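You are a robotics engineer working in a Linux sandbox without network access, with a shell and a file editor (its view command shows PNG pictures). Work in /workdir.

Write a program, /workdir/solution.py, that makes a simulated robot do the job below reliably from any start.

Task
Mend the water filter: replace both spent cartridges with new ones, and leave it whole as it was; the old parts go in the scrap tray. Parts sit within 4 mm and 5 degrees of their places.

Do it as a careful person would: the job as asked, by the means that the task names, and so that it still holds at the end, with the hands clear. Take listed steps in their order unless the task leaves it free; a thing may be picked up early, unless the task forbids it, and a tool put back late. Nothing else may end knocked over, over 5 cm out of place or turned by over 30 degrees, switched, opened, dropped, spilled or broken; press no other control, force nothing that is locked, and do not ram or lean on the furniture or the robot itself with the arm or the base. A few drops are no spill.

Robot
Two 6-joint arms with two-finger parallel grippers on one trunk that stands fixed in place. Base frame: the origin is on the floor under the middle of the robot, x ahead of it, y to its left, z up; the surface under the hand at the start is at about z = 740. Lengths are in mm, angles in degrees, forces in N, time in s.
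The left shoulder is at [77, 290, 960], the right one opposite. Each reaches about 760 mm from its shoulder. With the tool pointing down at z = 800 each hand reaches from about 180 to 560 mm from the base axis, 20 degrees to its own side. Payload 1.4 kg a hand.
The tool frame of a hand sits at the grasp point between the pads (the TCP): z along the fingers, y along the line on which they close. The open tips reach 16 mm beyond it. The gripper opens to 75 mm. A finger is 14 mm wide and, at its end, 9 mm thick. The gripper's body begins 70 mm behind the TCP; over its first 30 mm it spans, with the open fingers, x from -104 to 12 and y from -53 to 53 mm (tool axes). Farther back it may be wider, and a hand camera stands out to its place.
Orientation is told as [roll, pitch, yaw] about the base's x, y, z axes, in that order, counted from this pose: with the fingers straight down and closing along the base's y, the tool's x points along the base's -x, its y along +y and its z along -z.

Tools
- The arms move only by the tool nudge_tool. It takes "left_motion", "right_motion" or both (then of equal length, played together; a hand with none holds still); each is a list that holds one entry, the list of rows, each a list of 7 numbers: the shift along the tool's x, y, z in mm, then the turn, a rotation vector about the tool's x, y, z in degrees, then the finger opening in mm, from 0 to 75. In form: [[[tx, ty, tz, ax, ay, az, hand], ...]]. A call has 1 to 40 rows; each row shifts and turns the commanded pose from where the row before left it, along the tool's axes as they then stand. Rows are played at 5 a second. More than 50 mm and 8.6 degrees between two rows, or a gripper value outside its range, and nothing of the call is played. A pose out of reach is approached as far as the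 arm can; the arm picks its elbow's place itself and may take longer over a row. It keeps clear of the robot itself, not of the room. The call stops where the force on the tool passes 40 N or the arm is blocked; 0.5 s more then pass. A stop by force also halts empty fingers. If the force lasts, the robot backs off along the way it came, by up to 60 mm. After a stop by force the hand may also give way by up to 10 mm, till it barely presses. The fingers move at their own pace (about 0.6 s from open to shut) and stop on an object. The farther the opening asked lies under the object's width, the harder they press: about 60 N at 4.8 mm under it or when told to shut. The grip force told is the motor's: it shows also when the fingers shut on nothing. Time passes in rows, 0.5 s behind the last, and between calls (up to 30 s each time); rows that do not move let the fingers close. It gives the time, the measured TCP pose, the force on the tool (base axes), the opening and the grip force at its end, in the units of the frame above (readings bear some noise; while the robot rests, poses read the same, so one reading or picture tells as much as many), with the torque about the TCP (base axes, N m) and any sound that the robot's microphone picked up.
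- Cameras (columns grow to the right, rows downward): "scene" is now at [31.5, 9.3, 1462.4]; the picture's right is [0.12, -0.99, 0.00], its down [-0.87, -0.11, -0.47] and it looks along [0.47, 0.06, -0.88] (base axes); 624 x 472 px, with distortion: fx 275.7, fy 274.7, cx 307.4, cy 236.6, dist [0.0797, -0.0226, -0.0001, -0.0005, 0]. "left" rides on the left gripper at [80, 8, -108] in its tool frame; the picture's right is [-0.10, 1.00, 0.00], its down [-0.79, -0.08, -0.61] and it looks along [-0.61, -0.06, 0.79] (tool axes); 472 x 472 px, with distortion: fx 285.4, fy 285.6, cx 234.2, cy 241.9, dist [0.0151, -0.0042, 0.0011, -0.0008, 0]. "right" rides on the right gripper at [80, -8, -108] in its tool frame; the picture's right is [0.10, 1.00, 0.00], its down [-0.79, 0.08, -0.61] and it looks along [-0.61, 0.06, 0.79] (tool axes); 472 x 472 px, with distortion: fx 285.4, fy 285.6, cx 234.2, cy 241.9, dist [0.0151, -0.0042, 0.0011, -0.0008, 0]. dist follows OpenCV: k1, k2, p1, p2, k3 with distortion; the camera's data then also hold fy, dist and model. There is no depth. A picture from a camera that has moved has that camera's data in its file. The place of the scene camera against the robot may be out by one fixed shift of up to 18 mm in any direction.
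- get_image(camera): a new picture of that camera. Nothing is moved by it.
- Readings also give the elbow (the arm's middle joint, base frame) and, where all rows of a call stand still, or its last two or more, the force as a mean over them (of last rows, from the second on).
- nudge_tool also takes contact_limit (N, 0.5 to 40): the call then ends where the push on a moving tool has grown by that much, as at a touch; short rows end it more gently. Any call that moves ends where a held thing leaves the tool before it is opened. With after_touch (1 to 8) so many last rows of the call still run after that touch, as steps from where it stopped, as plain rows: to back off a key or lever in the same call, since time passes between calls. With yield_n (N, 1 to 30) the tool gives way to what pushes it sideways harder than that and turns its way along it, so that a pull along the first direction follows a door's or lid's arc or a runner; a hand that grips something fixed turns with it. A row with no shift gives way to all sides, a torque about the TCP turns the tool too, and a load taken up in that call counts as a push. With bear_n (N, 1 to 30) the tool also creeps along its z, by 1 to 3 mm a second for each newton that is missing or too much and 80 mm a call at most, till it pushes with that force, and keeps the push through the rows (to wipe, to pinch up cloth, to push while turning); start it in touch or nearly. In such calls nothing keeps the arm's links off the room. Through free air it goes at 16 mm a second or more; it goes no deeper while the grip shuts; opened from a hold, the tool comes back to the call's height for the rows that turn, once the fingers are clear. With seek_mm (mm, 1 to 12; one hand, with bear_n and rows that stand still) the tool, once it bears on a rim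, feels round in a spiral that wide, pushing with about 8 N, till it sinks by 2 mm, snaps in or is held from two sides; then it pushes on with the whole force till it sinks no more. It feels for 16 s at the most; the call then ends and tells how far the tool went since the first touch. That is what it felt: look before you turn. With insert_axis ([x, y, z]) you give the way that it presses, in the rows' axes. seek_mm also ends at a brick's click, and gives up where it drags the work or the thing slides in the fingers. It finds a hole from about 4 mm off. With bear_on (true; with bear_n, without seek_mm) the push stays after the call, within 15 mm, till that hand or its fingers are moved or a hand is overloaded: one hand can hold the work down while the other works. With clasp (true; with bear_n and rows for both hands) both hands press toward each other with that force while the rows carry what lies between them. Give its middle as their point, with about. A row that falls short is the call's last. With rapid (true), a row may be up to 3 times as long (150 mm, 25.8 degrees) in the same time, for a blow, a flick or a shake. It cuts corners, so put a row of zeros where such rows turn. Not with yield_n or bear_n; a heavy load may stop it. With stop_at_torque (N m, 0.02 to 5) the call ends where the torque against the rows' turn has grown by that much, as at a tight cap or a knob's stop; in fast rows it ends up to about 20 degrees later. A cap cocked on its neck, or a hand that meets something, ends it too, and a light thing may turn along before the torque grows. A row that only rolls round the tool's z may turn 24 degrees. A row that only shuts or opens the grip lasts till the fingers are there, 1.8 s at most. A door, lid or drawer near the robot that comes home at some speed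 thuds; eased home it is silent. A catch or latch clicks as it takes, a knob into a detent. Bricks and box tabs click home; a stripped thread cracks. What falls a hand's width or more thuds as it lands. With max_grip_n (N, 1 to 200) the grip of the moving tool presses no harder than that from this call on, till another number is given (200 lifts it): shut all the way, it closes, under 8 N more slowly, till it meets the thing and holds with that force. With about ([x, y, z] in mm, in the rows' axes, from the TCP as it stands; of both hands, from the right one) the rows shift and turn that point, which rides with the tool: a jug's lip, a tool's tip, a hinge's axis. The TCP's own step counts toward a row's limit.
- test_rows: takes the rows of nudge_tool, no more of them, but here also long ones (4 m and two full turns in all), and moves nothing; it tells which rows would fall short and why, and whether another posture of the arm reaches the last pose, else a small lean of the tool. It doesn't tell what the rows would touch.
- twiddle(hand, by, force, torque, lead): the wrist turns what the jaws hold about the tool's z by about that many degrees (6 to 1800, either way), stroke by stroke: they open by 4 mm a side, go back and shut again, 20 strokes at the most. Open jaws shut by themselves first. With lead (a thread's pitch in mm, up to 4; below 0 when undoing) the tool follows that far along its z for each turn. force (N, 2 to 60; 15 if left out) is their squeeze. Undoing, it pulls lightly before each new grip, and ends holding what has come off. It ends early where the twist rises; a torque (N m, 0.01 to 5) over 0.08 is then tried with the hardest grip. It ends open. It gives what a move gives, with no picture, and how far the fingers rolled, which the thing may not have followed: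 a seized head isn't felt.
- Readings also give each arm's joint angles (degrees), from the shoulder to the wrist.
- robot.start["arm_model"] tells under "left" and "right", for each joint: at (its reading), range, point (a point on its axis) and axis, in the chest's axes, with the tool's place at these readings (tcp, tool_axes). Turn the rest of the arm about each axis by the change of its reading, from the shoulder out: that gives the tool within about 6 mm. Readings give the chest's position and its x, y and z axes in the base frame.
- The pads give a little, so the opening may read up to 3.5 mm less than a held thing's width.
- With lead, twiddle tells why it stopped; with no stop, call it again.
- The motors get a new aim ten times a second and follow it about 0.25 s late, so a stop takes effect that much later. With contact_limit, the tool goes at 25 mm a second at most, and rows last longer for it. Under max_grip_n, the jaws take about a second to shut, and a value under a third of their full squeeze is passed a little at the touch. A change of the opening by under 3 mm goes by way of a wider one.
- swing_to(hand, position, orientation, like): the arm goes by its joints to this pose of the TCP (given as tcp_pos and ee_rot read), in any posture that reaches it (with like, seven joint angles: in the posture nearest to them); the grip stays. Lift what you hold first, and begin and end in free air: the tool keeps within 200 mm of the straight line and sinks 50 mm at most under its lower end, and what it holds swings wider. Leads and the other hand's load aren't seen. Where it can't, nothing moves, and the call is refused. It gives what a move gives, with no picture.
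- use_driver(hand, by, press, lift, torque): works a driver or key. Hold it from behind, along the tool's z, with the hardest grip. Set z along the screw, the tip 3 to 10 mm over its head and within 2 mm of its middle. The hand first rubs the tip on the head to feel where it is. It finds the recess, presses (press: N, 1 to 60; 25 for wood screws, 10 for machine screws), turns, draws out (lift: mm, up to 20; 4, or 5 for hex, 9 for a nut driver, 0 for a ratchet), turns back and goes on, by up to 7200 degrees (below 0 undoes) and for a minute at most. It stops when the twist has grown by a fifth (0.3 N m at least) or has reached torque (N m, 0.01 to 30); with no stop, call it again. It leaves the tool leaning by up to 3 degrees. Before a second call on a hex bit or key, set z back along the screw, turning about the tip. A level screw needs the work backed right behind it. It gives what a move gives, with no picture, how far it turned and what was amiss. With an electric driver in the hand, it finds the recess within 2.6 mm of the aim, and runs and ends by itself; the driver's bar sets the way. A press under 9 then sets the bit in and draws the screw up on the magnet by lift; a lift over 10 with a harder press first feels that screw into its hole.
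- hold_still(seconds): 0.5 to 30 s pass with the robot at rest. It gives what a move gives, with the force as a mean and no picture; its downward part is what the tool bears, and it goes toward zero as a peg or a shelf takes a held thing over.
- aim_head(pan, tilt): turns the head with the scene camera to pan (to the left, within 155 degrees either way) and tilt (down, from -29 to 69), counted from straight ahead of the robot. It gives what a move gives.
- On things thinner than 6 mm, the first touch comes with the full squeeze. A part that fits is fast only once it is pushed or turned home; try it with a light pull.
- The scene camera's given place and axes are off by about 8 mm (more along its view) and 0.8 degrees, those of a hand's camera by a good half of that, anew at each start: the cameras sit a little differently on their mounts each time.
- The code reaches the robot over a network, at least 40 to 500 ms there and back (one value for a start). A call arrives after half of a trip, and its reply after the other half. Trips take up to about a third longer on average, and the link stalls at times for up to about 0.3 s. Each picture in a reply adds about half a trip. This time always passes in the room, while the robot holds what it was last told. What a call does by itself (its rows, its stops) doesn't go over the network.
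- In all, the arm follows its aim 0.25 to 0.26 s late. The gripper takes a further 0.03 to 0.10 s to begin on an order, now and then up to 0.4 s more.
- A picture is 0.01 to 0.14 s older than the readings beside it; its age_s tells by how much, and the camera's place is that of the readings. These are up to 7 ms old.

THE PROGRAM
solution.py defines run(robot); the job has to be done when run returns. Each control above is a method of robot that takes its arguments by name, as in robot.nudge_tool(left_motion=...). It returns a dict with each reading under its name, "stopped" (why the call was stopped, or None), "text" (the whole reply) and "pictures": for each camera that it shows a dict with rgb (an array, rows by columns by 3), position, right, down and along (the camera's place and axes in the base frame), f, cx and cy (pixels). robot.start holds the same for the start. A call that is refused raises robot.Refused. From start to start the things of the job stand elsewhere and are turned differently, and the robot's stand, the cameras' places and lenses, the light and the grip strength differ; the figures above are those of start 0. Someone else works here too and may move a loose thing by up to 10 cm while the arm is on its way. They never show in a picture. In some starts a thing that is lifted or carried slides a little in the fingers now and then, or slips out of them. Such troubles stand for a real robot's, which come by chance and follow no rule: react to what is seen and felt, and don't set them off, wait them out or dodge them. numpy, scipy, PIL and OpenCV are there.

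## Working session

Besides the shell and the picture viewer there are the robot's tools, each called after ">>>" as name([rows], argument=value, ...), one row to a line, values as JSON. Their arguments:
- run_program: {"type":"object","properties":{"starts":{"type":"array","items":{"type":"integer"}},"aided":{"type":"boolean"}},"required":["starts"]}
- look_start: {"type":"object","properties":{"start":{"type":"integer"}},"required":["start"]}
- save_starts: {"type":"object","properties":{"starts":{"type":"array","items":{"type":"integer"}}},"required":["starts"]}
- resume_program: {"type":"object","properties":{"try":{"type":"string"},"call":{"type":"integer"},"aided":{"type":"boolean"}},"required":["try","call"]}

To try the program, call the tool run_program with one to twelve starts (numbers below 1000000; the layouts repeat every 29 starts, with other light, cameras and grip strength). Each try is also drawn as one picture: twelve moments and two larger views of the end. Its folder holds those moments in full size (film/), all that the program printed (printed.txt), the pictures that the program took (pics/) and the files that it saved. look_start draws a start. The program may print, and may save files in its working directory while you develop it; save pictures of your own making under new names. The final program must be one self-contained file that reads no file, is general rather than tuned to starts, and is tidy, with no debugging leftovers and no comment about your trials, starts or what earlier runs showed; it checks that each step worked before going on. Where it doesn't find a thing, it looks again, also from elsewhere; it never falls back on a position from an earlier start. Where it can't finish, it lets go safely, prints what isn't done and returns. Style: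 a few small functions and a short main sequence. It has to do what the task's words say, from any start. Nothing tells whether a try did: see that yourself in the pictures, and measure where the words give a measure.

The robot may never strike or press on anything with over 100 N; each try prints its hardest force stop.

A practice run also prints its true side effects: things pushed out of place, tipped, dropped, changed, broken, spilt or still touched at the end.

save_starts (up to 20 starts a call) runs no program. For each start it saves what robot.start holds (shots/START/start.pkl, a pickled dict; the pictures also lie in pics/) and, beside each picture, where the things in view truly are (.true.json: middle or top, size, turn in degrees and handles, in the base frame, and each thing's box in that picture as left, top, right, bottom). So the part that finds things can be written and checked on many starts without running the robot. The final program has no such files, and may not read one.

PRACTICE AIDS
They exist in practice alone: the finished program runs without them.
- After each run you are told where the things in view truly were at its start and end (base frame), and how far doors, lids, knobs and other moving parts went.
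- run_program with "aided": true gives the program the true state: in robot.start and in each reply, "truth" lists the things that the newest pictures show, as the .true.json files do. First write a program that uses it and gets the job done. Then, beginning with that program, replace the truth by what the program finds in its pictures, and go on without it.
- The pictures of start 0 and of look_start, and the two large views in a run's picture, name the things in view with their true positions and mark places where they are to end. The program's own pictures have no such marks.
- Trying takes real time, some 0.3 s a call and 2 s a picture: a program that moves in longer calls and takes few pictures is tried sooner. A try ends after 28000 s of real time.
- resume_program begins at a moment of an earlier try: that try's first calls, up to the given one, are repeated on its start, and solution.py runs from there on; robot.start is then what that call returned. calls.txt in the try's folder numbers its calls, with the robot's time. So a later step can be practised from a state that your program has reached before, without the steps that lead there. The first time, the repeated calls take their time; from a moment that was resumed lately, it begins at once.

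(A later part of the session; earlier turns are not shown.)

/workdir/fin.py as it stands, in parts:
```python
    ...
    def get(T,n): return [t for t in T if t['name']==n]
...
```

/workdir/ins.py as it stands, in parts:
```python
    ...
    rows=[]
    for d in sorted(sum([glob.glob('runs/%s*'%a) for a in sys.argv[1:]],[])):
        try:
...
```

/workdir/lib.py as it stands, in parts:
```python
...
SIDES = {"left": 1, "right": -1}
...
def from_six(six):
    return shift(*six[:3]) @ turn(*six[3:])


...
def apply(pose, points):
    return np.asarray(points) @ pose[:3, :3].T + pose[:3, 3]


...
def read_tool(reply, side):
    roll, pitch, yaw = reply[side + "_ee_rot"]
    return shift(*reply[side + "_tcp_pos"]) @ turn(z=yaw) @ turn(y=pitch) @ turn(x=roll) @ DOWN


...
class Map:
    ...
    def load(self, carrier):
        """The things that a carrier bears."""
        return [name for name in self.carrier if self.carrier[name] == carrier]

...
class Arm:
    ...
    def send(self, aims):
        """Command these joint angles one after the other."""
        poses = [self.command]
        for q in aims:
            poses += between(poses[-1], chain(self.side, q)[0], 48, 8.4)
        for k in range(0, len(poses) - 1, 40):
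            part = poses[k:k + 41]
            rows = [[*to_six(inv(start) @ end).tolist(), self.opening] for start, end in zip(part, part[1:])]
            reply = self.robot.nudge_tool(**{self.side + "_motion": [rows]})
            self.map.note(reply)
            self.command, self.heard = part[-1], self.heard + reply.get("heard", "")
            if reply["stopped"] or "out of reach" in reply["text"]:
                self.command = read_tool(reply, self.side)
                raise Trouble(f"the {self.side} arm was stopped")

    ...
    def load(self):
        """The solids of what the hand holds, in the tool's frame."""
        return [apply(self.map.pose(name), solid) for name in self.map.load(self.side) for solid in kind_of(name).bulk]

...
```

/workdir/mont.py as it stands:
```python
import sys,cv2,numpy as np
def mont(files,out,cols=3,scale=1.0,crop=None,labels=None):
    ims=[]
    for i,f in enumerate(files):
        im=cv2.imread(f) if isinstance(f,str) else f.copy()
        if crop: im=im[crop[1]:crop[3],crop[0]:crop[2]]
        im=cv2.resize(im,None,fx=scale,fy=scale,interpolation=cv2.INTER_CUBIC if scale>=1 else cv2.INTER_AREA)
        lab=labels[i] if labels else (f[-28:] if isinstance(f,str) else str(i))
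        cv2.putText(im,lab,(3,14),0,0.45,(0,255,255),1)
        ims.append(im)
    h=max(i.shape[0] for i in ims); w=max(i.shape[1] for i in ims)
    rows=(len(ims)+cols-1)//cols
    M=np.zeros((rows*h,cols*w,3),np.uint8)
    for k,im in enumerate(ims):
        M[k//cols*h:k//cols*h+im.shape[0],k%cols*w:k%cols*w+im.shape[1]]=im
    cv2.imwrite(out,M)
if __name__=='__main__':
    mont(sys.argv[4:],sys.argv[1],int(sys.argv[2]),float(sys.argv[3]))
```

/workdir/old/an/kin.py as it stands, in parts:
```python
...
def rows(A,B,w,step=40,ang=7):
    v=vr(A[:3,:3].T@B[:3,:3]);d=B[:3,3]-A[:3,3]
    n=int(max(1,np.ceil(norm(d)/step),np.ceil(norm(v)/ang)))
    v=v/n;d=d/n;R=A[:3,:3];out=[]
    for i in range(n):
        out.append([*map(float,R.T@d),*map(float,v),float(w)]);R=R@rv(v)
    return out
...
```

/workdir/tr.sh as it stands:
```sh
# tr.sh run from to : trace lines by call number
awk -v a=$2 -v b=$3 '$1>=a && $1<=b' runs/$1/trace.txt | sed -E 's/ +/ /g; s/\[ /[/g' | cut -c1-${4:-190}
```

>>> run_program(starts=[145,146,147,148,149,150,162,163,165,166,167,168], aided=true)

```text
start 145: the program ran to its end; ended at 718 s after 368 calls; force stops 0; side effects: none; picture: runs/038_start145/film.png
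truly, at the start (base frame, mm): water filter middle [383.0, -38.0, 828.0], turned -104.0 degrees; filter hood middle [393.0, -18.0, 839.0], turned -104.0 degrees; fresh cartridge middle [320.0, 189.0, 794.0], turned -78.0 degrees; fresh cartridge middle [357.0, 279.0, 762.0], turned 52.0 degrees; spent cartridge middle [401.0, 18.0, 825.0], turned -104.0 degrees; spent cartridge middle [384.0, -54.0, 825.0], turned -104.0 degrees; filter scrap top [385.0, -240.0, 744.0], turned -90.0 degrees; scrap tray middle [385.0, -240.0, 755.0], turned -90.0 degrees; cartridge holder middle [437.0, 180.0, 751.0], turned -87.0 degrees; filter leaflet middle [602.0, -38.0, 873.0], turned -94.0 degrees
truly, at the end (base frame, mm): water filter middle [383.0, -38.0, 828.0], turned -104.0 degrees; filter hood middle [393.0, -17.0, 839.0], turned -102.0 degrees; fresh cartridge middle [384.0, -53.0, 825.0], turned -78.0 degrees; fresh cartridge middle [401.0, 14.0, 826.0], turned -125.0 degrees; spent cartridge middle [334.0, -231.0, 766.0], turned -180.0 degrees; spent cartridge middle [433.0, -232.0, 766.0], turned 179.0 degrees; filter scrap top [385.0, -240.0, 744.0], turned -90.0 degrees; scrap tray middle [385.0, -240.0, 755.0], turned -90.0 degrees; cartridge holder middle [437.0, 180.0, 751.0], turned -87.0 degrees
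242 filter is not where it was; 275 filter is not where it was;
calls 369 t 718.3 cpu 128

start 146: the program ran to its end; ended at 895 s after 378 calls; force stops 0; side effects: filter spent was dropped, not set down; picture: runs/038_start146/film.png
truly, at the start (base frame, mm): water filter middle [487.0, 25.0, 828.0], turned -103.0 degrees; filter hood middle [497.0, 45.0, 839.0], turned -103.0 degrees; fresh cartridge middle [422.0, 289.0, 794.0], turned 37.0 degrees; fresh cartridge middle [565.0, 150.0, 762.0], turned 48.0 degrees; spent cartridge middle [505.0, 81.0, 825.0], turned -103.0 degrees; spent cartridge middle [489.0, 9.0, 825.0], turned -103.0 degrees; filter scrap top [485.0, -190.0, 744.0], turned -90.0 degrees; cartridge holder middle [525.0, 250.0, 751.0], turned -114.0 degrees; scrap tray middle [485.0, -190.0, 755.0], turned -90.0 degrees; filter leaflet middle [712.0, 28.0, 873.0], turned -92.0 degrees
truly, at the end (base frame, mm): water filter middle [487.0, 25.0, 828.0], turned -103.0 degrees; filter hood middle [531.0, -514.0, 809.0], turned -119.0 degrees; fresh cartridge middle [422.0, 289.0, 794.0], turned 37.0 degrees; fresh cartridge middle [565.0, 150.0, 762.0], turned 48.0 degrees; spent cartridge middle [505.0, 81.0, 825.0], turned -103.0 degrees; filter scrap top [485.0, -190.0, 744.0], turned -90.0 degrees; scrap tray middle [485.0, -190.0, 755.0], turned -90.0 degrees; cartridge holder middle [525.0, 250.0, 751.0], turned -114.0 degrees
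Gave up: not found: spent 1. Not done: scrap the first spent cartridge, scrap the second spent cartridge, fit the first new cartridge, fit the second new cartridge, put the hood back, check the tray.
67 the right arm was stopped; 107 not found: spent 1; 145 not found: spent 1; 183 not found: spent 1; 221 not found: spent 1; 259 not found: spent 1; 297 not found: spent 1; 335 not found: spent 1; 373 not found: spent 1;
calls 379 t 894.9 cpu 148

start 147: the program ran to its end; ended at 563 s after 262 calls; force stops 0; side effects: none; picture: runs/038_start147/film.png
truly, at the start (base frame, mm): water filter middle [377.0, -20.0, 828.0], turned -82.0 degrees; filter hood middle [379.0, 2.0, 839.0], turned -82.0 degrees; fresh cartridge middle [527.0, 249.0, 794.0], turned 38.0 degrees; fresh cartridge middle [487.0, 276.0, 762.0], turned 120.0 degrees; spent cartridge middle [374.0, 39.0, 825.0], turned -82.0 degrees; spent cartridge middle [383.0, -34.0, 825.0], turned -82.0 degrees; filter scrap top [385.0, -240.0, 744.0], turned -90.0 degrees; scrap tray middle [385.0, -240.0, 755.0], turned -90.0 degrees; filter leaflet middle [613.0, -16.0, 873.0], turned -91.0 degrees; cartridge holder middle [401.0, 203.0, 751.0], turned -88.0 degrees
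truly, at the end (base frame, mm): water filter middle [377.0, -20.0, 828.0], turned -82.0 degrees; filter hood middle [379.0, 3.0, 839.0], turned -83.0 degrees; fresh cartridge middle [383.0, -35.0, 825.0], turned -29.0 degrees; fresh cartridge middle [374.0, 38.0, 825.0], turned -16.0 degrees; spent cartridge middle [336.0, -226.0, 766.0], turned 179.0 degrees; spent cartridge middle [444.0, -226.0, 766.0], turned -1.0 degrees; filter scrap top [385.0, -238.0, 744.0], turned -90.0 degrees; scrap tray middle [385.0, -238.0, 755.0], turned -90.0 degrees; cartridge holder middle [401.0, 203.0, 751.0], turned -88.0 degrees
truly, parts that move: door lever turns from 0 (shut) to 40 (open) degrees: -0 at the start, -0 to -0 on the way, -0 at the end

calls 263 t 563.2 cpu 89

start 148: the program ran to its end; ended at 553 s after 270 calls; force stops 0; side effects: none; picture: runs/038_start148/film.png
truly, at the start (base frame, mm): water filter middle [437.0, -65.0, 828.0], turned -83.0 degrees; filter hood middle [439.0, -43.0, 839.0], turned -83.0 degrees; fresh cartridge middle [447.0, 122.0, 794.0], turned 78.0 degrees; fresh cartridge middle [653.0, 171.0, 762.0], turned -98.0 degrees; spent cartridge middle [435.0, -7.0, 825.0], turned -83.0 degrees; spent cartridge middle [443.0, -80.0, 825.0], turned -83.0 degrees; filter scrap top [485.0, -290.0, 744.0], turned -90.0 degrees; scrap tray middle [485.0, -290.0, 755.0], turned -90.0 degrees; filter leaflet middle [701.0, -120.0, 873.0], turned -91.0 degrees
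truly, at the end (base frame, mm): water filter middle [437.0, -65.0, 828.0], turned -83.0 degrees; filter hood middle [438.0, -43.0, 839.0], turned -84.0 degrees; fresh cartridge middle [443.0, -79.0, 825.0], turned 54.0 degrees; fresh cartridge middle [434.0, -7.0, 825.0], turned 107.0 degrees; spent cartridge middle [495.0, -278.0, 766.0], turned 179.0 degrees; spent cartridge middle [431.0, -277.0, 766.0], turned 179.0 degrees; filter scrap top [485.0, -289.0, 744.0], turned -90.0 degrees; scrap tray middle [485.0, -289.0, 755.0], turned -90.0 degrees

calls 271 t 552.5 cpu 99

start 149: the program ran to its end; ended at 518 s after 285 calls; force stops 0; side effects: none; picture: runs/038_start149/film.png
truly, at the start (base frame, mm): water filter middle [515.0, 37.0, 828.0], turned -92.0 degrees; filter hood middle [521.0, 58.0, 839.0], turned -92.0 degrees; fresh cartridge middle [412.0, 267.0, 794.0], turned -81.0 degrees; fresh cartridge middle [399.0, 192.0, 794.0], turned -66.0 degrees; spent cartridge middle [522.0, 95.0, 825.0], turned -92.0 degrees; spent cartridge middle [520.0, 21.0, 825.0], turned -92.0 degrees; filter scrap top [485.0, -190.0, 744.0], turned -90.0 degrees; scrap tray middle [485.0, -190.0, 755.0], turned -90.0 degrees
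truly, at the end (base frame, mm): water filter middle [513.0, 36.0, 828.0], turned -90.0 degrees; filter hood middle [517.0, 59.0, 839.0], turned -91.0 degrees; fresh cartridge middle [518.0, 95.0, 825.0], turned -112.0 degrees; fresh cartridge middle [518.0, 21.0, 825.0], turned -127.0 degrees; spent cartridge middle [537.0, -153.0, 798.0], turned -120.0 degrees; spent cartridge middle [465.0, -200.0, 766.0], turned -88.0 degrees; filter scrap top [485.0, -190.0, 744.0], turned -90.0 degrees; cartridge holder middle [520.0, 250.0, 751.0], turned -90.0 degrees; scrap tray middle [485.0, -190.0, 755.0], turned -90.0 degrees

calls 286 t 518.4 cpu 82

start 150: the program ran to its end; ended at 467 s after 240 calls; force stops 0; side effects: none; picture: runs/038_start150/film.png
truly, at the start (base frame, mm): water filter middle [332.0, -141.0, 828.0], turned -91.0 degrees; filter hood middle [337.0, -119.0, 839.0], turned -91.0 degrees; fresh cartridge middle [448.0, 190.0, 794.0], turned 131.0 degrees; fresh cartridge middle [426.0, 100.0, 802.0], turned -123.0 degrees; spent cartridge middle [338.0, -82.0, 825.0], turned -91.0 degrees; spent cartridge middle [336.0, -156.0, 825.0], turned -91.0 degrees; filter scrap top [385.0, -340.0, 744.0], turned -90.0 degrees; scrap tray middle [385.0, -340.0, 755.0], turned -90.0 degrees; cartridge holder middle [405.0, 79.0, 751.0], turned -57.0 degrees; filter leaflet middle [604.0, -172.0, 873.0], turned -88.0 degrees
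truly, at the end (base frame, mm): water filter middle [332.0, -140.0, 828.0], turned -91.0 degrees; filter hood middle [337.0, -119.0, 839.0], turned -92.0 degrees; fresh cartridge middle [336.0, -156.0, 825.0], turned 70.0 degrees; fresh cartridge middle [338.0, -82.0, 825.0], turned -153.0 degrees; spent cartridge middle [436.0, -336.0, 766.0], turned -180.0 degrees; spent cartridge middle [331.0, -326.0, 766.0], turned 179.0 degrees; filter scrap top [385.0, -339.0, 744.0], turned -91.0 degrees; scrap tray middle [385.0, -339.0, 755.0], turned -91.0 degrees
truly, parts that move: door lever turns from 0 (shut) to 40 (open) degrees: -0 at the start, -0 to -0 on the way, -0 at the end

calls 241 t 466.7 cpu 84

start 162: the program ran to its end; ended at 607 s after 247 calls; force stops 0; side effects: none; picture: runs/038_start162/film.png
truly, at the start (base frame, mm): water filter middle [482.0, -112.0, 828.0], turned -63.0 degrees; filter hood middle [476.0, -90.0, 839.0], turned -63.0 degrees; fresh cartridge middle [427.0, 63.0, 794.0], turned 111.0 degrees; fresh cartridge middle [442.0, 138.0, 794.0], turned 174.0 degrees; spent cartridge middle [460.0, -57.0, 825.0], turned -63.0 degrees; spent cartridge middle [493.0, -124.0, 825.0], turned -63.0 degrees; filter scrap top [485.0, -340.0, 744.0], turned -90.0 degrees; scrap tray middle [485.0, -340.0, 755.0], turned -90.0 degrees; cartridge holder middle [520.0, 100.0, 751.0], turned -90.0 degrees
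truly, at the end (base frame, mm): water filter middle [482.0, -112.0, 828.0], turned -63.0 degrees; filter hood middle [475.0, -89.0, 839.0], turned -63.0 degrees; fresh cartridge middle [493.0, -124.0, 825.0], turned 48.0 degrees; fresh cartridge middle [459.0, -57.0, 825.0], turned 156.0 degrees; spent cartridge middle [530.0, -327.0, 766.0], turned 180.0 degrees; spent cartridge middle [426.0, -329.0, 766.0], turned 1.0 degrees; filter scrap top [485.0, -340.0, 744.0], turned -90.0 degrees; scrap tray middle [485.0, -340.0, 755.0], turned -90.0 degrees

calls 248 t 607.1 cpu 86

start 163: the program ran to its end; ended at 574 s after 277 calls; force stops 0; side effects: none; picture: runs/038_start163/film.png
truly, at the start (base frame, mm): water filter middle [380.0, -48.0, 828.0], turned -91.0 degrees; filter hood middle [385.0, -27.0, 839.0], turned -91.0 degrees; fresh cartridge middle [399.0, 174.0, 762.0], turned -123.0 degrees; fresh cartridge middle [280.0, -12.0, 794.0], turned 9.0 degrees; spent cartridge middle [386.0, 10.0, 825.0], turned -91.0 degrees; spent cartridge middle [385.0, -64.0, 825.0], turned -91.0 degrees; filter scrap top [335.0, -240.0, 744.0], turned -90.0 degrees; scrap tray middle [335.0, -240.0, 755.0], turned -90.0 degrees; cartridge holder middle [308.0, 179.0, 751.0], turned -98.0 degrees; filter leaflet middle [567.0, -64.0, 873.0], turned -91.0 degrees
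truly, at the end (base frame, mm): water filter middle [380.0, -48.0, 828.0], turned -91.0 degrees; filter hood middle [385.0, -26.0, 839.0], turned -92.0 degrees; fresh cartridge middle [386.0, 10.0, 825.0], turned -137.0 degrees; fresh cartridge middle [384.0, -63.0, 825.0], turned 21.0 degrees; spent cartridge middle [281.0, -225.0, 766.0], turned 179.0 degrees; spent cartridge middle [380.0, -225.0, 766.0], turned 180.0 degrees; filter scrap top [335.0, -238.0, 744.0], turned -90.0 degrees; scrap tray middle [335.0, -238.0, 755.0], turned -90.0 degrees; cartridge holder middle [308.0, 179.0, 751.0], turned -98.0 degrees
truly, parts that move: door lever turns from 0 (shut) to 40 (open) degrees: -0 at the start, -0 to -0 on the way, -0 at the end

calls 278 t 574.0 cpu 90

start 165: the program ran to its end; ended at 511 s after 268 calls; force stops 0; side effects: none; picture: runs/038_start165/film.png
truly, at the start (base frame, mm): water filter middle [349.0, -59.0, 828.0], turned -96.0 degrees; filter hood middle [356.0, -38.0, 839.0], turned -96.0 degrees; fresh cartridge middle [409.0, 164.0, 762.0], turned 132.0 degrees; fresh cartridge middle [232.0, 15.0, 794.0], turned -4.0 degrees; spent cartridge middle [360.0, -1.0, 825.0], turned -96.0 degrees; spent cartridge middle [352.0, -75.0, 825.0], turned -96.0 degrees; filter scrap top [335.0, -290.0, 744.0], turned -90.0 degrees; scrap tray middle [335.0, -290.0, 755.0], turned -90.0 degrees; filter leaflet middle [551.0, -56.0, 873.0], turned -84.0 degrees; cartridge holder middle [334.0, 153.0, 751.0], turned -92.0 degrees; door lever middle [692.0, 462.0, 1021.0], turned to -0.0 degrees (shut 0.0, open 40.0)
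truly, at the end (base frame, mm): water filter middle [349.0, -59.0, 828.0], turned -96.0 degrees; filter hood middle [354.0, -39.0, 839.0], turned -96.0 degrees; fresh cartridge middle [359.0, -2.0, 825.0], turned 54.0 degrees; fresh cartridge middle [351.0, -75.0, 825.0], turned 35.0 degrees; spent cartridge middle [384.0, -277.0, 766.0], turned 180.0 degrees; spent cartridge middle [285.0, -276.0, 766.0], turned 0.0 degrees; filter scrap top [335.0, -289.0, 744.0], turned -90.0 degrees; scrap tray middle [335.0, -289.0, 755.0], turned -90.0 degrees; cartridge holder middle [333.0, 153.0, 751.0], turned -92.0 degrees; door lever middle [692.0, 462.0, 1021.0], turned to -0.0 degrees (shut 0.0, open 40.0)
truly, parts that move: door lever turns from 0 (shut) to 40 (open) degrees: -0 at the start, -0 to -0 on the way, -0 at the end

calls 269 t 511.2 cpu 89

start 166: the program ran to its end; ended at 549 s after 279 calls; force stops 0; side effects: none; picture: runs/038_start166/film.png
truly, at the start (base frame, mm): water filter middle [440.0, -13.0, 828.0], turned -58.0 degrees; filter hood middle [433.0, 8.0, 839.0], turned -58.0 degrees; fresh cartridge middle [596.0, 238.0, 762.0], turned -86.0 degrees; fresh cartridge middle [406.0, 193.0, 794.0], turned 40.0 degrees; spent cartridge middle [413.0, 40.0, 825.0], turned -58.0 degrees; spent cartridge middle [452.0, -23.0, 825.0], turned -58.0 degrees; scrap tray middle [435.0, -240.0, 755.0], turned -90.0 degrees; filter leaflet middle [669.0, -29.0, 873.0], turned -90.0 degrees; cartridge holder middle [495.0, 204.0, 751.0], turned -87.0 degrees
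truly, at the end (base frame, mm): water filter middle [440.0, -13.0, 828.0], turned -58.0 degrees; filter hood middle [432.0, 8.0, 839.0], turned -58.0 degrees; fresh cartridge middle [413.0, 39.0, 825.0], turned -123.0 degrees; fresh cartridge middle [452.0, -24.0, 825.0], turned -4.0 degrees; spent cartridge middle [467.0, -245.0, 766.0], turned 179.0 degrees; spent cartridge middle [390.0, -228.0, 766.0], turned 179.0 degrees; filter scrap top [435.0, -240.0, 744.0], turned -90.0 degrees; scrap tray middle [435.0, -240.0, 755.0], turned -90.0 degrees; cartridge holder middle [495.0, 204.0, 751.0], turned -87.0 degrees
truly, parts that move: door lever turns from 0 (shut) to 40 (open) degrees: -0 at the start, -0 to -0 on the way, -0 at the end

calls 280 t 549.3 cpu 99

start 167: the program ran to its end; ended at 515 s after 293 calls; force stops 0; side effects: none; picture: runs/038_start167/film.png
truly, at the start (base frame, mm): water filter middle [505.0, 62.0, 828.0], turned -88.0 degrees; filter hood middle [509.0, 84.0, 839.0], turned -88.0 degrees; fresh cartridge middle [605.0, 329.0, 782.0], turned 56.0 degrees; fresh cartridge middle [437.0, 240.0, 794.0], turned 48.0 degrees; spent cartridge middle [507.0, 121.0, 825.0], turned -88.0 degrees; spent cartridge middle [510.0, 47.0, 825.0], turned -88.0 degrees; filter scrap top [485.0, -140.0, 744.0], turned -90.0 degrees; scrap tray middle [485.0, -140.0, 755.0], turned -90.0 degrees; cartridge holder middle [520.0, 300.0, 751.0], turned -90.0 degrees
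truly, at the end (base frame, mm): water filter middle [502.0, 61.0, 828.0], turned -86.0 degrees; filter hood middle [505.0, 82.0, 839.0], turned -86.0 degrees; fresh cartridge middle [504.0, 120.0, 825.0], turned -13.0 degrees; fresh cartridge middle [509.0, 46.0, 825.0], turned -9.0 degrees; spent cartridge middle [538.0, -104.0, 798.0], turned -87.0 degrees; spent cartridge middle [464.0, -151.0, 766.0], turned -88.0 degrees; filter scrap top [485.0, -140.0, 744.0], turned -90.0 degrees; cartridge holder middle [520.0, 300.0, 751.0], turned -90.0 degrees
truly, parts that move: door lever turns from 0 (shut) to 40 (open) degrees: -0 at the start, -0 to -0 on the way, -0 at the end
97 spent 2 does not come up;
calls 294 t 515.1 cpu 80

start 168: the program ran to its end; ended at 601 s after 270 calls; force stops 0; side effects: none; picture: runs/038_start168/film.png
truly, at the start (base frame, mm): water filter middle [435.0, 64.0, 828.0], turned -91.0 degrees; filter hood middle [440.0, 85.0, 839.0], turned -91.0 degrees; fresh cartridge middle [551.0, 65.0, 794.0], turned -19.0 degrees; fresh cartridge middle [603.0, 234.0, 783.0], turned -70.0 degrees; spent cartridge middle [441.0, 122.0, 825.0], turned -91.0 degrees; spent cartridge middle [440.0, 48.0, 825.0], turned -91.0 degrees; filter scrap top [485.0, -140.0, 744.0], turned -90.0 degrees; cartridge holder middle [520.0, 300.0, 751.0], turned -90.0 degrees; scrap tray middle [485.0, -140.0, 755.0], turned -90.0 degrees; filter leaflet middle [715.0, 85.0, 873.0], turned -90.0 degrees
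truly, at the end (base frame, mm): water filter middle [435.0, 64.0, 828.0], turned -91.0 degrees; filter hood middle [439.0, 84.0, 839.0], turned -91.0 degrees; fresh cartridge middle [439.0, 48.0, 825.0], turned -51.0 degrees; fresh cartridge middle [440.0, 122.0, 825.0], turned -142.0 degrees; spent cartridge middle [529.0, -136.0, 766.0], turned -179.0 degrees; spent cartridge middle [451.0, -126.0, 766.0], turned 2.0 degrees; filter scrap top [485.0, -139.0, 744.0], turned -91.0 degrees; cartridge holder middle [520.0, 300.0, 751.0], turned -90.0 degrees

calls 271 t 601.3 cpu 89
```

```bash
cd /workdir && cp -r src old/src_038; python3 fin.py 038 | cut -c10-; python3 ins.py 038; sh tr.sh 038_start146 62 68 140; python3 - <<'E'
import pickle,numpy as np
L=pickle.load(open('runs/038_start146/log.pkl','rb'))
last=None
for k,(n,kw,r) in enumerate(L[:75]):
    s=str([(t['centre'],t.get('tilt')) for t in r.get('truth',[]) or [] if 'spent' in t['name']]).replace('.0','').replace(' ','')
    if s!=last and k>60: print(k,s,r.get('right_tcp_pos'))
    last=s
E
python3 ins.py v 038_start145 5 | tail -9
```

```text
145 1.0/2 4.1/4 hood 1.0/2/0 filter 0/0
146 226.1/0 111.0/90 hood 560.8/-16/0 filter 0/0
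147 1.0/0 1.0/1 hood 1.0/-1/0 filter 0/0
148 1.0/1 1.0/1 hood 1.0/-1/0 filter 0/0
149 0.8/0 1.0/0 hood 2.2/-1/0 filter 2/2
150 1.0/0 1.0/0 hood 1.0/-1/0 filter 1/0
162 0.0/0 1.0/0 hood 1.4/0/0 filter 0/0
163 0.0/0 1.4/1 hood 1.0/-1/0 filter 0/0
165 1.4/2 1.0/1 hood 2.2/0/0 filter 0/0
166 1.0/1 1.0/1 hood 1.0/0/0 filter 0/0
167 2.1/0 1.5/1 hood 1.1/0/0 filter 3/2
168 1.0/1 1.0/1 hood 1.4/0/0 filter 0/0
0 30 1 [0 1] (array([825.]), array([1]))
30 42 18 [ 8 10] (array([825.]), array([18]))
42 52 0  (array([], dtype=float64), array([], dtype=int64))
52 62 0  (array([], dtype=float64), array([], dtype=int64))
62 120 3 [1 1 1] (array([825.]), array([3]))
 62 134 =settle r miss [0.1 0.1 -2.8] [-0.3 -0. 0. ] F[4 2 0] w62.2
 63 136 =jaws 0 F[6 3 0] w42.9
 64 138 !! None pop 
 64 138 =move (483,-1,877 t25 h77) r miss [2.8 2.3 1.7] [0.6 -0.7 -0.3] F[-1 -1 -3] w43.2
 65 140 =move (483,-1,907 t25 h77) r miss [0.8 1.2 3. ] [0.4 -0.5 -0.2] F[-2 -2 -2] w43.2
 66 140 =look right fir sp1(0,-1,-14|2)[in hand [-2.1 0.1 -2.2] l2] let fr1 fr2 ERR leaflet(4,-3,0|-2)
 67 146 !! stopped in row 9 (right hand): the held thing left the tool; the commanded pose is now the measured one thud 
 67 146 TROUBLE the right arm was stopped
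 67 146 recover 
64 [([505,81,825],0),([490,9,835],2)] [485.6, 19.1, 891.1]
65 [([505,81,825],0),([488,8,866],3)] [483.7, 17.1, 922.2]
67 [([505,81,825],0),([20,178,68],90)] [360.1, 11.5, 1084.4]
211 [399.   22.4 884.2] tilt 17.3 [ 0. -0. -0.] [400.0, 17.0, 848.0] 0 
212 [399.5  21.9 884.1] tilt 17.3 [-1. -1. -0.] [400.0, 17.0, 848.0] 0 
213 [400.7  22.7 871.9] tilt 17.6 [ 1. -0.  1.] [402.0, 18.0, 836.0] 1 
214 [399.8  21.7 870. ] tilt 17.3 [-1. -0.  2.] [401.0, 17.0, 835.0] 1 
215 [399.2  21.9 865. ] tilt 17.2 [3. 2. 6.] [401.0, 17.0, 830.0] 1 
216 [397.8  22.3 860. ] tilt 17.2 [1. 0. 9.] [401.0, 17.0, 826.0] 1 snap
217 [398.7  23.6 861.7] tilt 17.6 [2. 2. 1.] [401.0, 17.0, 825.0] 1 
218 [398.8  23.5 861.7] tilt 17.5 [2. 1. 0.] [401.0, 17.0, 825.0] 1 
219 [383.8  13.5 930.1] tilt 17.8 [ 1.  1. -0.] [401.0, 17.0, 825.0] 1 
```

```bash
cd /workdir && cat > carry.py <<'E'
"""cartridge slides in the fingers, and how high / far back the carries go"""
from off import *
import glob
ev=[];N=0;ways={'spent':[],'fresh':[],'hood':[]}
for d in sorted(sum([glob.glob('runs/%s*'%a) for a in sys.argv[1:]],[])):
    try: L=pickle.load(open(d+'/log.pkl','rb'))
    except Exception: continue
    tr=[t for n,k,r in L for t in r.get('truth') or [] if t['name']=='scrap tray']
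    if not tr: continue
    tx=tr[0]['centre'][0]
    for s in SIDES:
        cur=None;prev=None
        for k,(n,kw,r) in enumerate(L):
            if n!='nudge_tool' or s+'_motion' not in kw or 'truth' not in r: continue
            T=read_tool(r,s);rows=np.array(kw[s+'_motion'][0]);shut=rows[-1,6]==0
            ts=[t for t in r['truth'] if 'cartridge' in t['name'] and 'holder' not in t['name'] or 'hood' in t['name']]
            t=min(ts,key=lambda t:norm(T[:3,3]-t['centre'])+(0 if ('hood' in t['name'])==(abs(r[s+'_width']-43)>5) else 99)) if ts else None
            if cur is not None and shut:
                P=prev.copy()
                for row in rows: P=P@from_six(row[:6]);cur['z']=max(cur['z'],P[2,3]-cur['z0']);cur['x']=min(cur['x'],P[0,3]-tx)
            if shut and r[s+'_width']>8 and t:
                rel=apply(inv(T),t['centre'])
                if cur is None: cur=dict(name='hood' if 'hood' in t['name'] else t['name'][:5],rel=rel,s=[],z0=T[2,3],z=0,x=999,k=k,h=T[2,3]-t['centre'][2])
                elif norm(rel-cur['rel'])>6 and norm(rel)<110: cur['s'].append('%d:%.0f'%(k-cur['k'],norm(rel-cur['rel'])));cur['rel']=rel
            elif cur is not None:
                ways[cur['name']].append((cur['z'],cur['x']))
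                if cur['name']!='hood':
                    N+=1
                    if cur['s'] or shut: ev.append('%s %s h%.0f %s %s'%(d[5:].replace('_start',':'),cur['name'],cur['h'],','.join(cur['s']),'OUT+%d'%(k-cur['k']) if shut else ''))
                cur=None
            prev=T
print(N,'carries');print(' | '.join(ev))
for k,v in ways.items(): v=np.array(v);print(k,len(v),'rise',np.percentile(v[:,0],[10,50,75,90,100]).round(),'x-trayx',np.percentile(v[:,1],[0,10,25,50,90]).round())
E
python3 carry.py 02[0-6] 032 033 038 2>&1 | tail -5; python3 carry.py 020 021 023 024 025 026 032 033 038 | tail -0
```

```text
450 carries
020:40 fresh h23 28:6  | 020:41 spent h34 4:10  | 020:41 spent h36 4:11  | 020:42 fresh h33 23:6,24:7  | 020:42 spent h32 7:7  | 020:42 spent h33 4:8  | 020:43 fresh h27 25:6  | 020:43 spent h27 4:10  | 020:44 fresh h36 33:7  | 020:46 fresh h28 2:6  | 020:46 spent h30 4:7  | 020:46 spent h30 4:6  | 020:48 fresh h26 4:6,28:7  | 020:48 spent h32 9:6  | 020:48 spent h37 4:7  | 020:49 fresh h35 4:6,32:6,33:6  | 020:49 fresh h7 4:11,33:6  | 020:49 spent h30 4:8  | 020:50 fresh h34 4:7,23:7  | 020:50 fresh h6 4:9  | 020:50 spent h32 4:6  | 020:50 spent h37 4:10  | 020:50 fresh h20 5:7,24:8  | 020:53 spent h34 4:20  | 020:53 spent h34 1:16,4:12  | 020:54 fresh h26 4:7  | 020:54 fresh h33 28:7  | 020:54 spent h30 1:23,4:9  | 020:54 spent h29 4:12  | 021:30 fresh h5 4:12  | 021:30 fresh h24 2:24,12:6  | 021:30 spent h43 4:19  | 021:30 spent h50 4:21  | 021:30 fresh h44 5:12,28:9,30:7  | 021:31 fresh h22 4:6  | 021:31 fresh h5 4:12  | 021:31 spent h33 4:11  | 021:31 spent h37 4:14  | 021:31 fresh h40 7:7,29:8  | 021:32 fresh h23 25:7  | 021:32 fresh h-4 4:9  | 021:32 spent h26 4:11  | 021:32 spent h22 4:14  | 021:32 fresh h8 28:6  | 021:36 fresh h34 4:11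,28:7,29:7  | 021:36 spent h32 6:6  | 021:36 spent h30 4:7  | 021:37 fresh h39 27:9,28:6  | 021:37 fresh h37 21:6  | 021:37 spent h35 4:6  | 021:37 spent h39 4:12  | 021:45 fresh h31 9:6  | 021:45 spent h34 4:9  | 021:45 spent h34 4:13  | 021:47 fresh h48 11:6,33:8  | 021:47 fresh h8 4:27  | 021:47 spent h33 4:11  | 021:47 spent h36 4:12  | 021:47 fresh h33 14:9  | 021:51 fresh h37 17:6,24:7  | 021:51 fresh h3 4:9,22:8,24:6  | 021:51 spent h37 13:9,18:7  | 021:51 spent h41 4:12  | 021:52 spent h40 4:11  | 021:55 fresh h30 23:7  | 021:55 fresh h31 23:6  | 021:55 spent h45  OUT+2 | 021:55 spent h32 18:6  | 021:56 spent h33 4:8  | 021:56 spent h40 4:17  | 021:56 fresh h44 4:12,21:7  | 021:57 fresh h18 4:10  | 021:57 fresh h18 4:11  | 023:58 fresh h25 4:9,28:7  | 023:58 fresh h8 4:11  | 023:58 spent h36 4:11  | 023:58 spent h39 4:14  | 023:58 fresh h16 5:9  | 023:59 fresh h23 33:6  | 023:59 fresh h-2 4:10  | 023:59 spent h41 4:19  | 023:59 spent h49 4:20  | 023:59 fresh h32 5:10,35:8  | 023:60 fresh h24 4:7  | 023:60 fresh h5 4:12  | 023:60 spent h32 4:11  | 023:60 spent h38 4:12  | 023:60 fresh h40 46:7  | 023:61 fresh h24 32:6  | 023:61 fresh h-5 4:9  | 023:61 spent h29 4:8  | 023:61 spent h22 4:11  | 023:61 fresh h10 34:7  | 023:62 spent h21 4:13  | 023:62 spent h22 4:12  | 023:63 fresh h36 4:10,22:8  | 023:63 fresh h37 9:6,32:6  | 023:63 spent h21 4:11  | 023:64 spent h32 4:8  | 023:64 spent h32 4:6  | 023:65 fresh h33 4:12,29:6  | 023:65 spent h32 6:6  | 023:65 spent h30 4:6  | 023:67 fresh h24 4:7  | 023:68 spent h35 4:7  | 023:68 fresh h36 19:8  | 023:68 fresh h40 26:6  | 023:69 fresh h24 4:7,33:6  | 023:70 fresh h34 27:7  | 023:70 spent h33 4:11  | 023:70 spent h35 4:10  | 024:71 fresh h33 4:7,21:6  | 024:71 spent h32 6:7  | 024:71 spent h32 4:8  | 024:72 fresh h30 32:6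,33:6  | 024:72 spent h28 4:8  | 024:72 spent h27 12:6  | 024:73 fresh h36 24:6  | 024:74 fresh h30 9:7  | 024:74 spent h31 4:10  | 024:74 spent h34 4:11  | 024:75 spent h32 6:6  | 024:75 spent h30 4:8  | 024:75 fresh h33 25:7  | 024:76 fresh h45 4:7,28:6  | 024:76 fresh h7 4:27  | 024:76 spent h35 4:8  | 024:76 spent h36 4:11  | 024:76 fresh h32 29:6  | 024:77 fresh h25 22:7  | 024:77 fresh h27 27:7  | 024:77 spent h34 12:6  | 024:77 spent h37 4:7  | 024:78 fresh h33 6:6,33:7,34:6  | 024:78 fresh h6 4:13,26:6  | 024:79 fresh h34 4:6,34:6  | 024:79 fresh h4 4:10  | 024:79 spent h34 4:7  | 024:79 spent h37 4:10  | 024:80 fresh h37 10:7,27:6  | 024:80 fresh h7 4:7,20:7  | 024:80 spent h40 4:10  | 024:82 spent h33 4:18  | 024:82 spent h36 4:9  | 024:83 fresh h26 4:8,33:7  | 024:83 fresh h32 22:7  | 024:83 spent h32 4:10  | 024:83 spent h28 4:9  | 025:45 fresh h30 6:6  | 025:45 fresh h34 1:26  | 025:45 spent h34 4:9  | 025:45 spent h36 1:30,4:13,9:7,19:15  | 025:55 fresh h29 30:7  | 025:55 fresh h32 28:7  | 025:55 spent h37 4:21  | 025:55 spent h46 4:24  | 025:84 fresh h30 32:8  | 025:84 fresh h34 1:20,22:7  | 025:84 spent h38 4:19  | 025:84 spent h45 4:23  | 025:85 spent h36 4:7  | 025:85 spent h36 4:18  | 025:85 fresh h41 18:6,21:6,22:6  | 025:86 fresh h19 4:15  | 025:86 fresh h21 4:13  | 025:86 spent h30 9:6  | 025:87 fresh h24 4:8  | 025:87 fresh h9 4:14  | 025:87 spent h33 4:12  | 025:87 spent h37 4:12  | 025:87 fresh h17 5:8  | 025:88 fresh h-2 4:10  | 025:88 spent h42 4:18  | 025:88 spent h50 4:21  | 025:88 fresh h33 5:8,31:8  | 025:89 fresh h24  OUT+2 | 025:89 fresh h25 4:10  | 025:89 fresh h1 4:10  | 025:89 spent h33 4:10  | 025:89 spent h36 4:12  | 025:89 fresh h33 5:7  | 025:90 fresh h24 1:18,20:7  | 025:90 fresh h-6 4:9  | 025:90 spent h28 4:11  | 025:90 spent h23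 4:10  | 025:90 fresh h9 25:6  | 025:91 spent h21 4:12  | 025:91 spent h25 4:9  | 025:92 fresh h34 4:10,28:6  | 025:92 fresh h36 9:7,23:6  | 025:92 spent h21 1:28,4:10,11:7,15:8,19:14  | 025:93 spent h30 4:7  | 025:93 spent h28 4:6  | 026:100 fresh h33 4:7,28:7  | 026:100 fresh h35 27:6,28:6  | 026:100 spent h31 6:6  | 026:100 spent h33 4:7  | 026:101 spent h29 4:8  | 026:101 spent h28 7:6  | 026:102 fresh h34 4:12,27:8,28:7  | 026:102 fresh h36 32:6  | 026:102 spent h29 4:7  | 026:103 fresh h31 4:9,24:7,25:6  | 026:103 fresh h33 4:6,25:7  | 026:103 spent h33 4:10  | 026:103 spent h35 4:13  | 026:104 spent h31 4:7  | 026:104 fresh h33  OUT+2 | 026:105 fresh h46 4:6,28:7,31:6  | 026:105 fresh h12 4:17  | 026:105 spent h34 4:8  | 026:105 spent h36 4:12  | 026:105 fresh h26 5:7,23:6  | 026:94 fresh h39 6:6,25:8,26:6  | 026:94 fresh h35 12:6,27:6  | 026:94 spent h30 4:7  | 026:95 fresh h38 20:7  | 026:95 fresh h35 24:6  | 026:95 spent h35 4:6  | 026:95 spent h36 4:12  | 026:96 fresh h27 37:6  | 026:96 fresh h25 4:6,31:6  | 026:96 spent h31 14:6  | 026:97 fresh h35 35:7  | 026:98 fresh h25 4:7  | 026:99 spent h33 4:10  | 026:99 spent h34 4:10  | 032:118 fresh h22 4:6,23:6  | 032:118 fresh h-3 4:9  | 032:118 spent h33 4:12  | 032:118 spent h39 4:13  | 032:118 fresh h26 7:7,28:6  | 032:119 fresh h24 25:7  | 032:119 fresh h-5 4:11  | 032:119 spent h28 4:10  | 032:119 spent h22 4:13  | 032:120 spent h20 4:12  | 032:120 spent h22 4:12  | 032:121 fresh h36 4:7,34:7,35:7  | 032:121 fresh h36 4:7,31:6  | 032:121 spent h20 4:11  | 032:122 fresh h33 28:6,29:6  | 032:122 spent h30 4:8  | 032:122 spent h30 4:6  | 032:123 fresh h34 4:13  | 032:123 spent h28 6:6  | 032:124 fresh h39 29:7  | 032:124 fresh h36 23:7  | 032:124 spent h35 4:6  | 032:124 spent h39 4:13  | 032:125 fresh h23 2:28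  | 032:125 spent h30 19:6  | 032:126 spent h34 4:7  | 032:126 fresh h37 27:7  | 032:127 fresh h24 6:6  | 032:128 fresh h35 34:6,35:7  | 032:128 spent h33 4:9  | 032:128 spent h36 4:11  | 032:129 fresh h33 6:6,35:7  | 032:129 fresh h36 31:7,32:7  | 032:129 spent h31 4:6  | 032:129 spent h32 4:8  | 033:130 spent h28 4:8  | 033:130 spent h27 4:7  | 033:131 fresh h36 27:6,28:7  | 033:132 fresh h31 4:7,31:6,32:6  | 033:132 spent h32 4:8  | 033:132 spent h34 1:15,4:13  | 033:133 spent h32 4:7  | 033:133 spent h31 4:8  | 033:133 fresh h35 21:7  | 033:134 fresh h46 26:7  | 033:134 fresh h14 4:17  | 033:134 spent h32 4:8  | 033:134 spent h37 4:13  | 033:134 fresh h28 5:7,28:6  | 033:135 spent h35 1:12 OUT+4 | 033:136 fresh h35 4:10,24:6  | 033:136 fresh h4 4:12,32:8,33:6  | 033:136 spent h30 1:31,2:6  | 033:137 fresh h33 22:6,26:6  | 033:137 fresh h6 4:8  | 033:137 spent h36 4:7  | 033:137 spent h37 4:12  | 033:137 fresh h21 7:7,30:7  | 033:138 fresh h37 4:7,36:8,37:7  | 033:138 fresh h6  OUT+2 | 033:138 fresh h6 4:8,22:7  | 033:138 spent h40 4:11  | 033:139 spent h42 4:30  | 033:139 spent h46 4:26  | 033:140 spent h33 4:18  | 033:140 spent h35 4:9  | 033:141 fresh h27 4:9,32:6  | 033:141 fresh h36 22:7  | 033:141 spent h32 4:11  | 033:141 spent h30 4:9  | 038:145 fresh h23 4:8  | 038:145 fresh h6 4:14  | 038:145 spent h35 4:12  | 038:145 spent h39 4:12  | 038:145 fresh h18 5:9  | 038:146 spent h39 1:17 OUT+4 | 038:147 fresh h23 28:6  | 038:147 fresh h2 4:10  | 038:147 spent h33 4:11  | 038:147 spent h37 4:14  | 038:147 fresh h34 5:7,28:8  | 038:148 fresh h22 4:6,36:7,37:6  | 038:148 fresh h-7 4:11  | 038:148 spent h27 4:10  | 038:148 spent h23 4:11  | 038:149 spent h20 4:14  | 038:149 spent h24 9:6  | 038:150 fresh h36 4:10,26:8,27:7  | 038:150 fresh h37 6:6,21:7  | 038:150 spent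 h20 4:11  | 038:162 spent h34 4:7  | 038:162 spent h31 4:6  | 038:162 fresh h36 31:7  | 038:163 fresh h46 4:8,28:8,30:7  | 038:163 fresh h11 4:17  | 038:163 spent h33 4:8  | 038:163 spent h36 4:12  | 038:163 fresh h28 5:13,30:7  | 038:165 fresh h35 4:7,19:6  | 038:165 fresh h8 4:12,26:6  | 038:166 fresh h33 6:6  | 038:166 fresh h2 4:9  | 038:166 spent h33 9:7  | 038:166 spent h37 4:11  | 038:166 fresh h21 5:7,25:7  | 038:167 fresh h36 4:7,31:6  | 038:167 fresh h6 4:10,28:8  | 038:167 spent h35 17:7  | 038:167 spent h40 10:6,15:7  | 038:168 fresh h5 6:6,27:6  | 038:168 spent h39 4:27  | 038:168 spent h46 4:27 
spent 214 rise [165. 185. 196. 216. 270.] x-trayx [-225. -173. -151. -112.  -77.]
fresh 236 rise [  2. 116. 130. 232. 343.] x-trayx [-155.  -81.  -70.  -57.  -14.]
hood 220 rise [196. 215. 242. 248. 347.] x-trayx [-224. -125.  -73.  -34.   23.]Traceback (most recent call last):
  File "/workdir/carry.py", line 32, in <module>
    print(N,'carries');print(' | '.join(ev))
                       ~~~~~^^^^^^^^^^^^^^^^
BrokenPipeError: [Errno 32] Broken pipe
Exception ignored on flushing sys.stdout:
BrokenPipeError: [Errno 32] Broken pipe
```

```bash
cd /workdir && python3 - <<'E'
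import pickle,numpy as np
L=pickle.load(open('runs/038_start145/log.pkl','rb'))
last=None
for k,(n,kw,r) in enumerate(L):
    ts=[(t['centre'],t.get('tilt')) for t in r.get('truth',[]) or [] if 'fresh' in t['name']]
    s=str(ts).replace('.0','').replace(' ','')
    if s!=last and k>215 and len(ts)==2: print(k,s);last=s
E
sh tr.sh 038_start145 217 369 150 | grep 'TROUBLE\|mount\|grasp\|release\|push\|DOUBT' | head -24; sh tr.sh 038_start145 238 242 150
```

```text
216 [([384,-54,825],0),([401,17,826],1)]
217 [([384,-54,825],0),([401,17,825],1)]
266 [([385,-53,825],2),([401,14,826],4)]
281 [([384,-53,825],2),([401,14,826],4)]
217 439 =push 0 z854.9 F[2 2 1] w42.6
217 439 release fresh 2 at [406.5 21.5 869.8] lean 0
221 442 mount fresh 2 [array([0.9, 0.4, 0.6])]
222 449 grasp right hood (401,-561,880 t30 h-32) grip (3,-0,141 t30 h180)
242 488 TROUBLE filter is not where it was
249 498 =look right fir hod(0,0,7|2)[in hand [-6.2 -0.5 134. ] l8] DOUBT {'holder'} ERR hood(-3,-20,6|-1)
255 513 =look left fir try let DOUBT {'spent 1'} ERR 
264 527 =look right fir hod(1,1,5|1)[in hand [-8. -0. 129.8] l4] DOUBT {'spent 1'} ERR hood(-2,-12,6|-0)
265 527 =look left fir hod(2,10,-7|1)[in hand [-1. -0.7 134.9] l5] try let DOUBT {'spent 1'} ERR 
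274 542 =look right hod(-6,-33,-1|16)[in hand [3. -0.5 138.2] l12] DOUBT {'holder', 'spent 1'} ERR hood(1,-4,-4|-1)
275 542 =look left hod(1,2,2|1)[in hand [5.4 0.9 136.9] l13] try let hor DOUBT {'spent 1'} ERR 
275 542 TROUBLE filter is not where it was
282 553 =look right fir hod(-7,-22,5|10)[in hand [4.2 -0.2 141.3] l25] hor DOUBT {'spent 1'} ERR hood(-2,-11,-1|-2) fresh2(-0,3,-2|-4)
290 576 =look right hod(4,-1,1|2)[in hand [3.7 -0.5 140.6] l1] DOUBT {'spent 1'} ERR hood(-13,2,-4|-3)
294 582 =look right hod[in hand [3.5 -0.5 140.4] l0] DOUBT {'spent 1'} ERR hood(-11,3,-4|-3)
296 586 =push 3 z881.6 F[-2 2 2] w13.6
297 588 =push 0 z882.6 F[-1 1 2] w13.6
297 588 release hood at [322.2 -680.1 742.2] lean 0
300 592 =look right hod DOUBT {'spent 1'} ERR hood(-6,-3,2|-1)
300 592 grasp right hood (317,-676,882 t31 h-30) grip (3,-0,141 t30 h180)
304 599 =look right hod(-1,1,-1|2) DOUBT {'spent 1'} ERR hood(-5,-3,1|-1)
309 606 =look right hod DOUBT {'spent 1'} ERR hood(-5,-2,1|-0)
321 625 =look right DOUBT {'spent 1'} ERR 
325 641 =look right fir DOUBT {'spent 1'} ERR fresh2(-0,3,-2|-4)
238 484 =look right fir ERR 
239 484 =look left fir hod[in hand [2.9 0.9 141. ] l0] try let ERR 
240 488 =move (398,-18,1010 t30 h78) r miss [1.9 0.5 1.7] [0.3 -0.2 -0.3] F[0 1 -1] w13.1
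240 488 =settle r miss [1.9 0.5 1.7] [0.3 -0.2 -0.3] F[0 1 -1] w13.1
241 488 =look right fir hod(-7,-29,2|11)[in hand [0.2 -0.2 141.1] l11] hor ERR hood(-3,-17,-1|-1)
242 488 =look left fir try let ERR 
242 488 TROUBLE filter is not where it was
242 488 recover 
```

```bash
cd /workdir && python3 - <<'E'
import cv2,numpy as np,pickle
ims=[cv2.resize(cv2.imread('runs/038_start145/ov/%03d.jpg'%k),(472,472)) for k in (238,241,242,264)]
cv2.imwrite('v/a.png',np.hstack(ims))
L=pickle.load(open('runs/038_start145/log.pkl','rb'))
for k in (233,235,238,241,249,264,266,274,282,290):
    print(k,[(t['centre'],t['tilt']) for t in L[k][2].get('truth',[]) if 'hood' in t['name']],end=' ')
E
sh tr.sh 038_start145 222 238 130 | grep look
```

```text
233 [([402.0, -563.0, 865.0], 0)] 235 [([392.0, -17.0, 969.0], 1)] 238 [([393.0, -16.0, 968.0], 1)] 241 [([394.0, -17.0, 942.0], 1)] 249 [([396.0, -16.0, 1004.0], 1)] 264 [([400.0, 6.0, 954.0], 5)] 266 [([395.0, -8.0, 873.0], 14)] 274 [([393.0, -11.0, 896.0], 13)] 282 [([389.0, -21.0, 981.0], 15)] 290 [([326.0, -685.0, 870.0], 9)] 226 458 =look right hod ERR hood(-4,-6,-1|-1)
229 462 =look right hod ERR hood(-4,-6,-1|-1)
234 470 =look right hod[in hand [3. 1. 141.] l2] ERR hood(-4,-5,-2|-1)
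238 484 =look right fir ERR 
```

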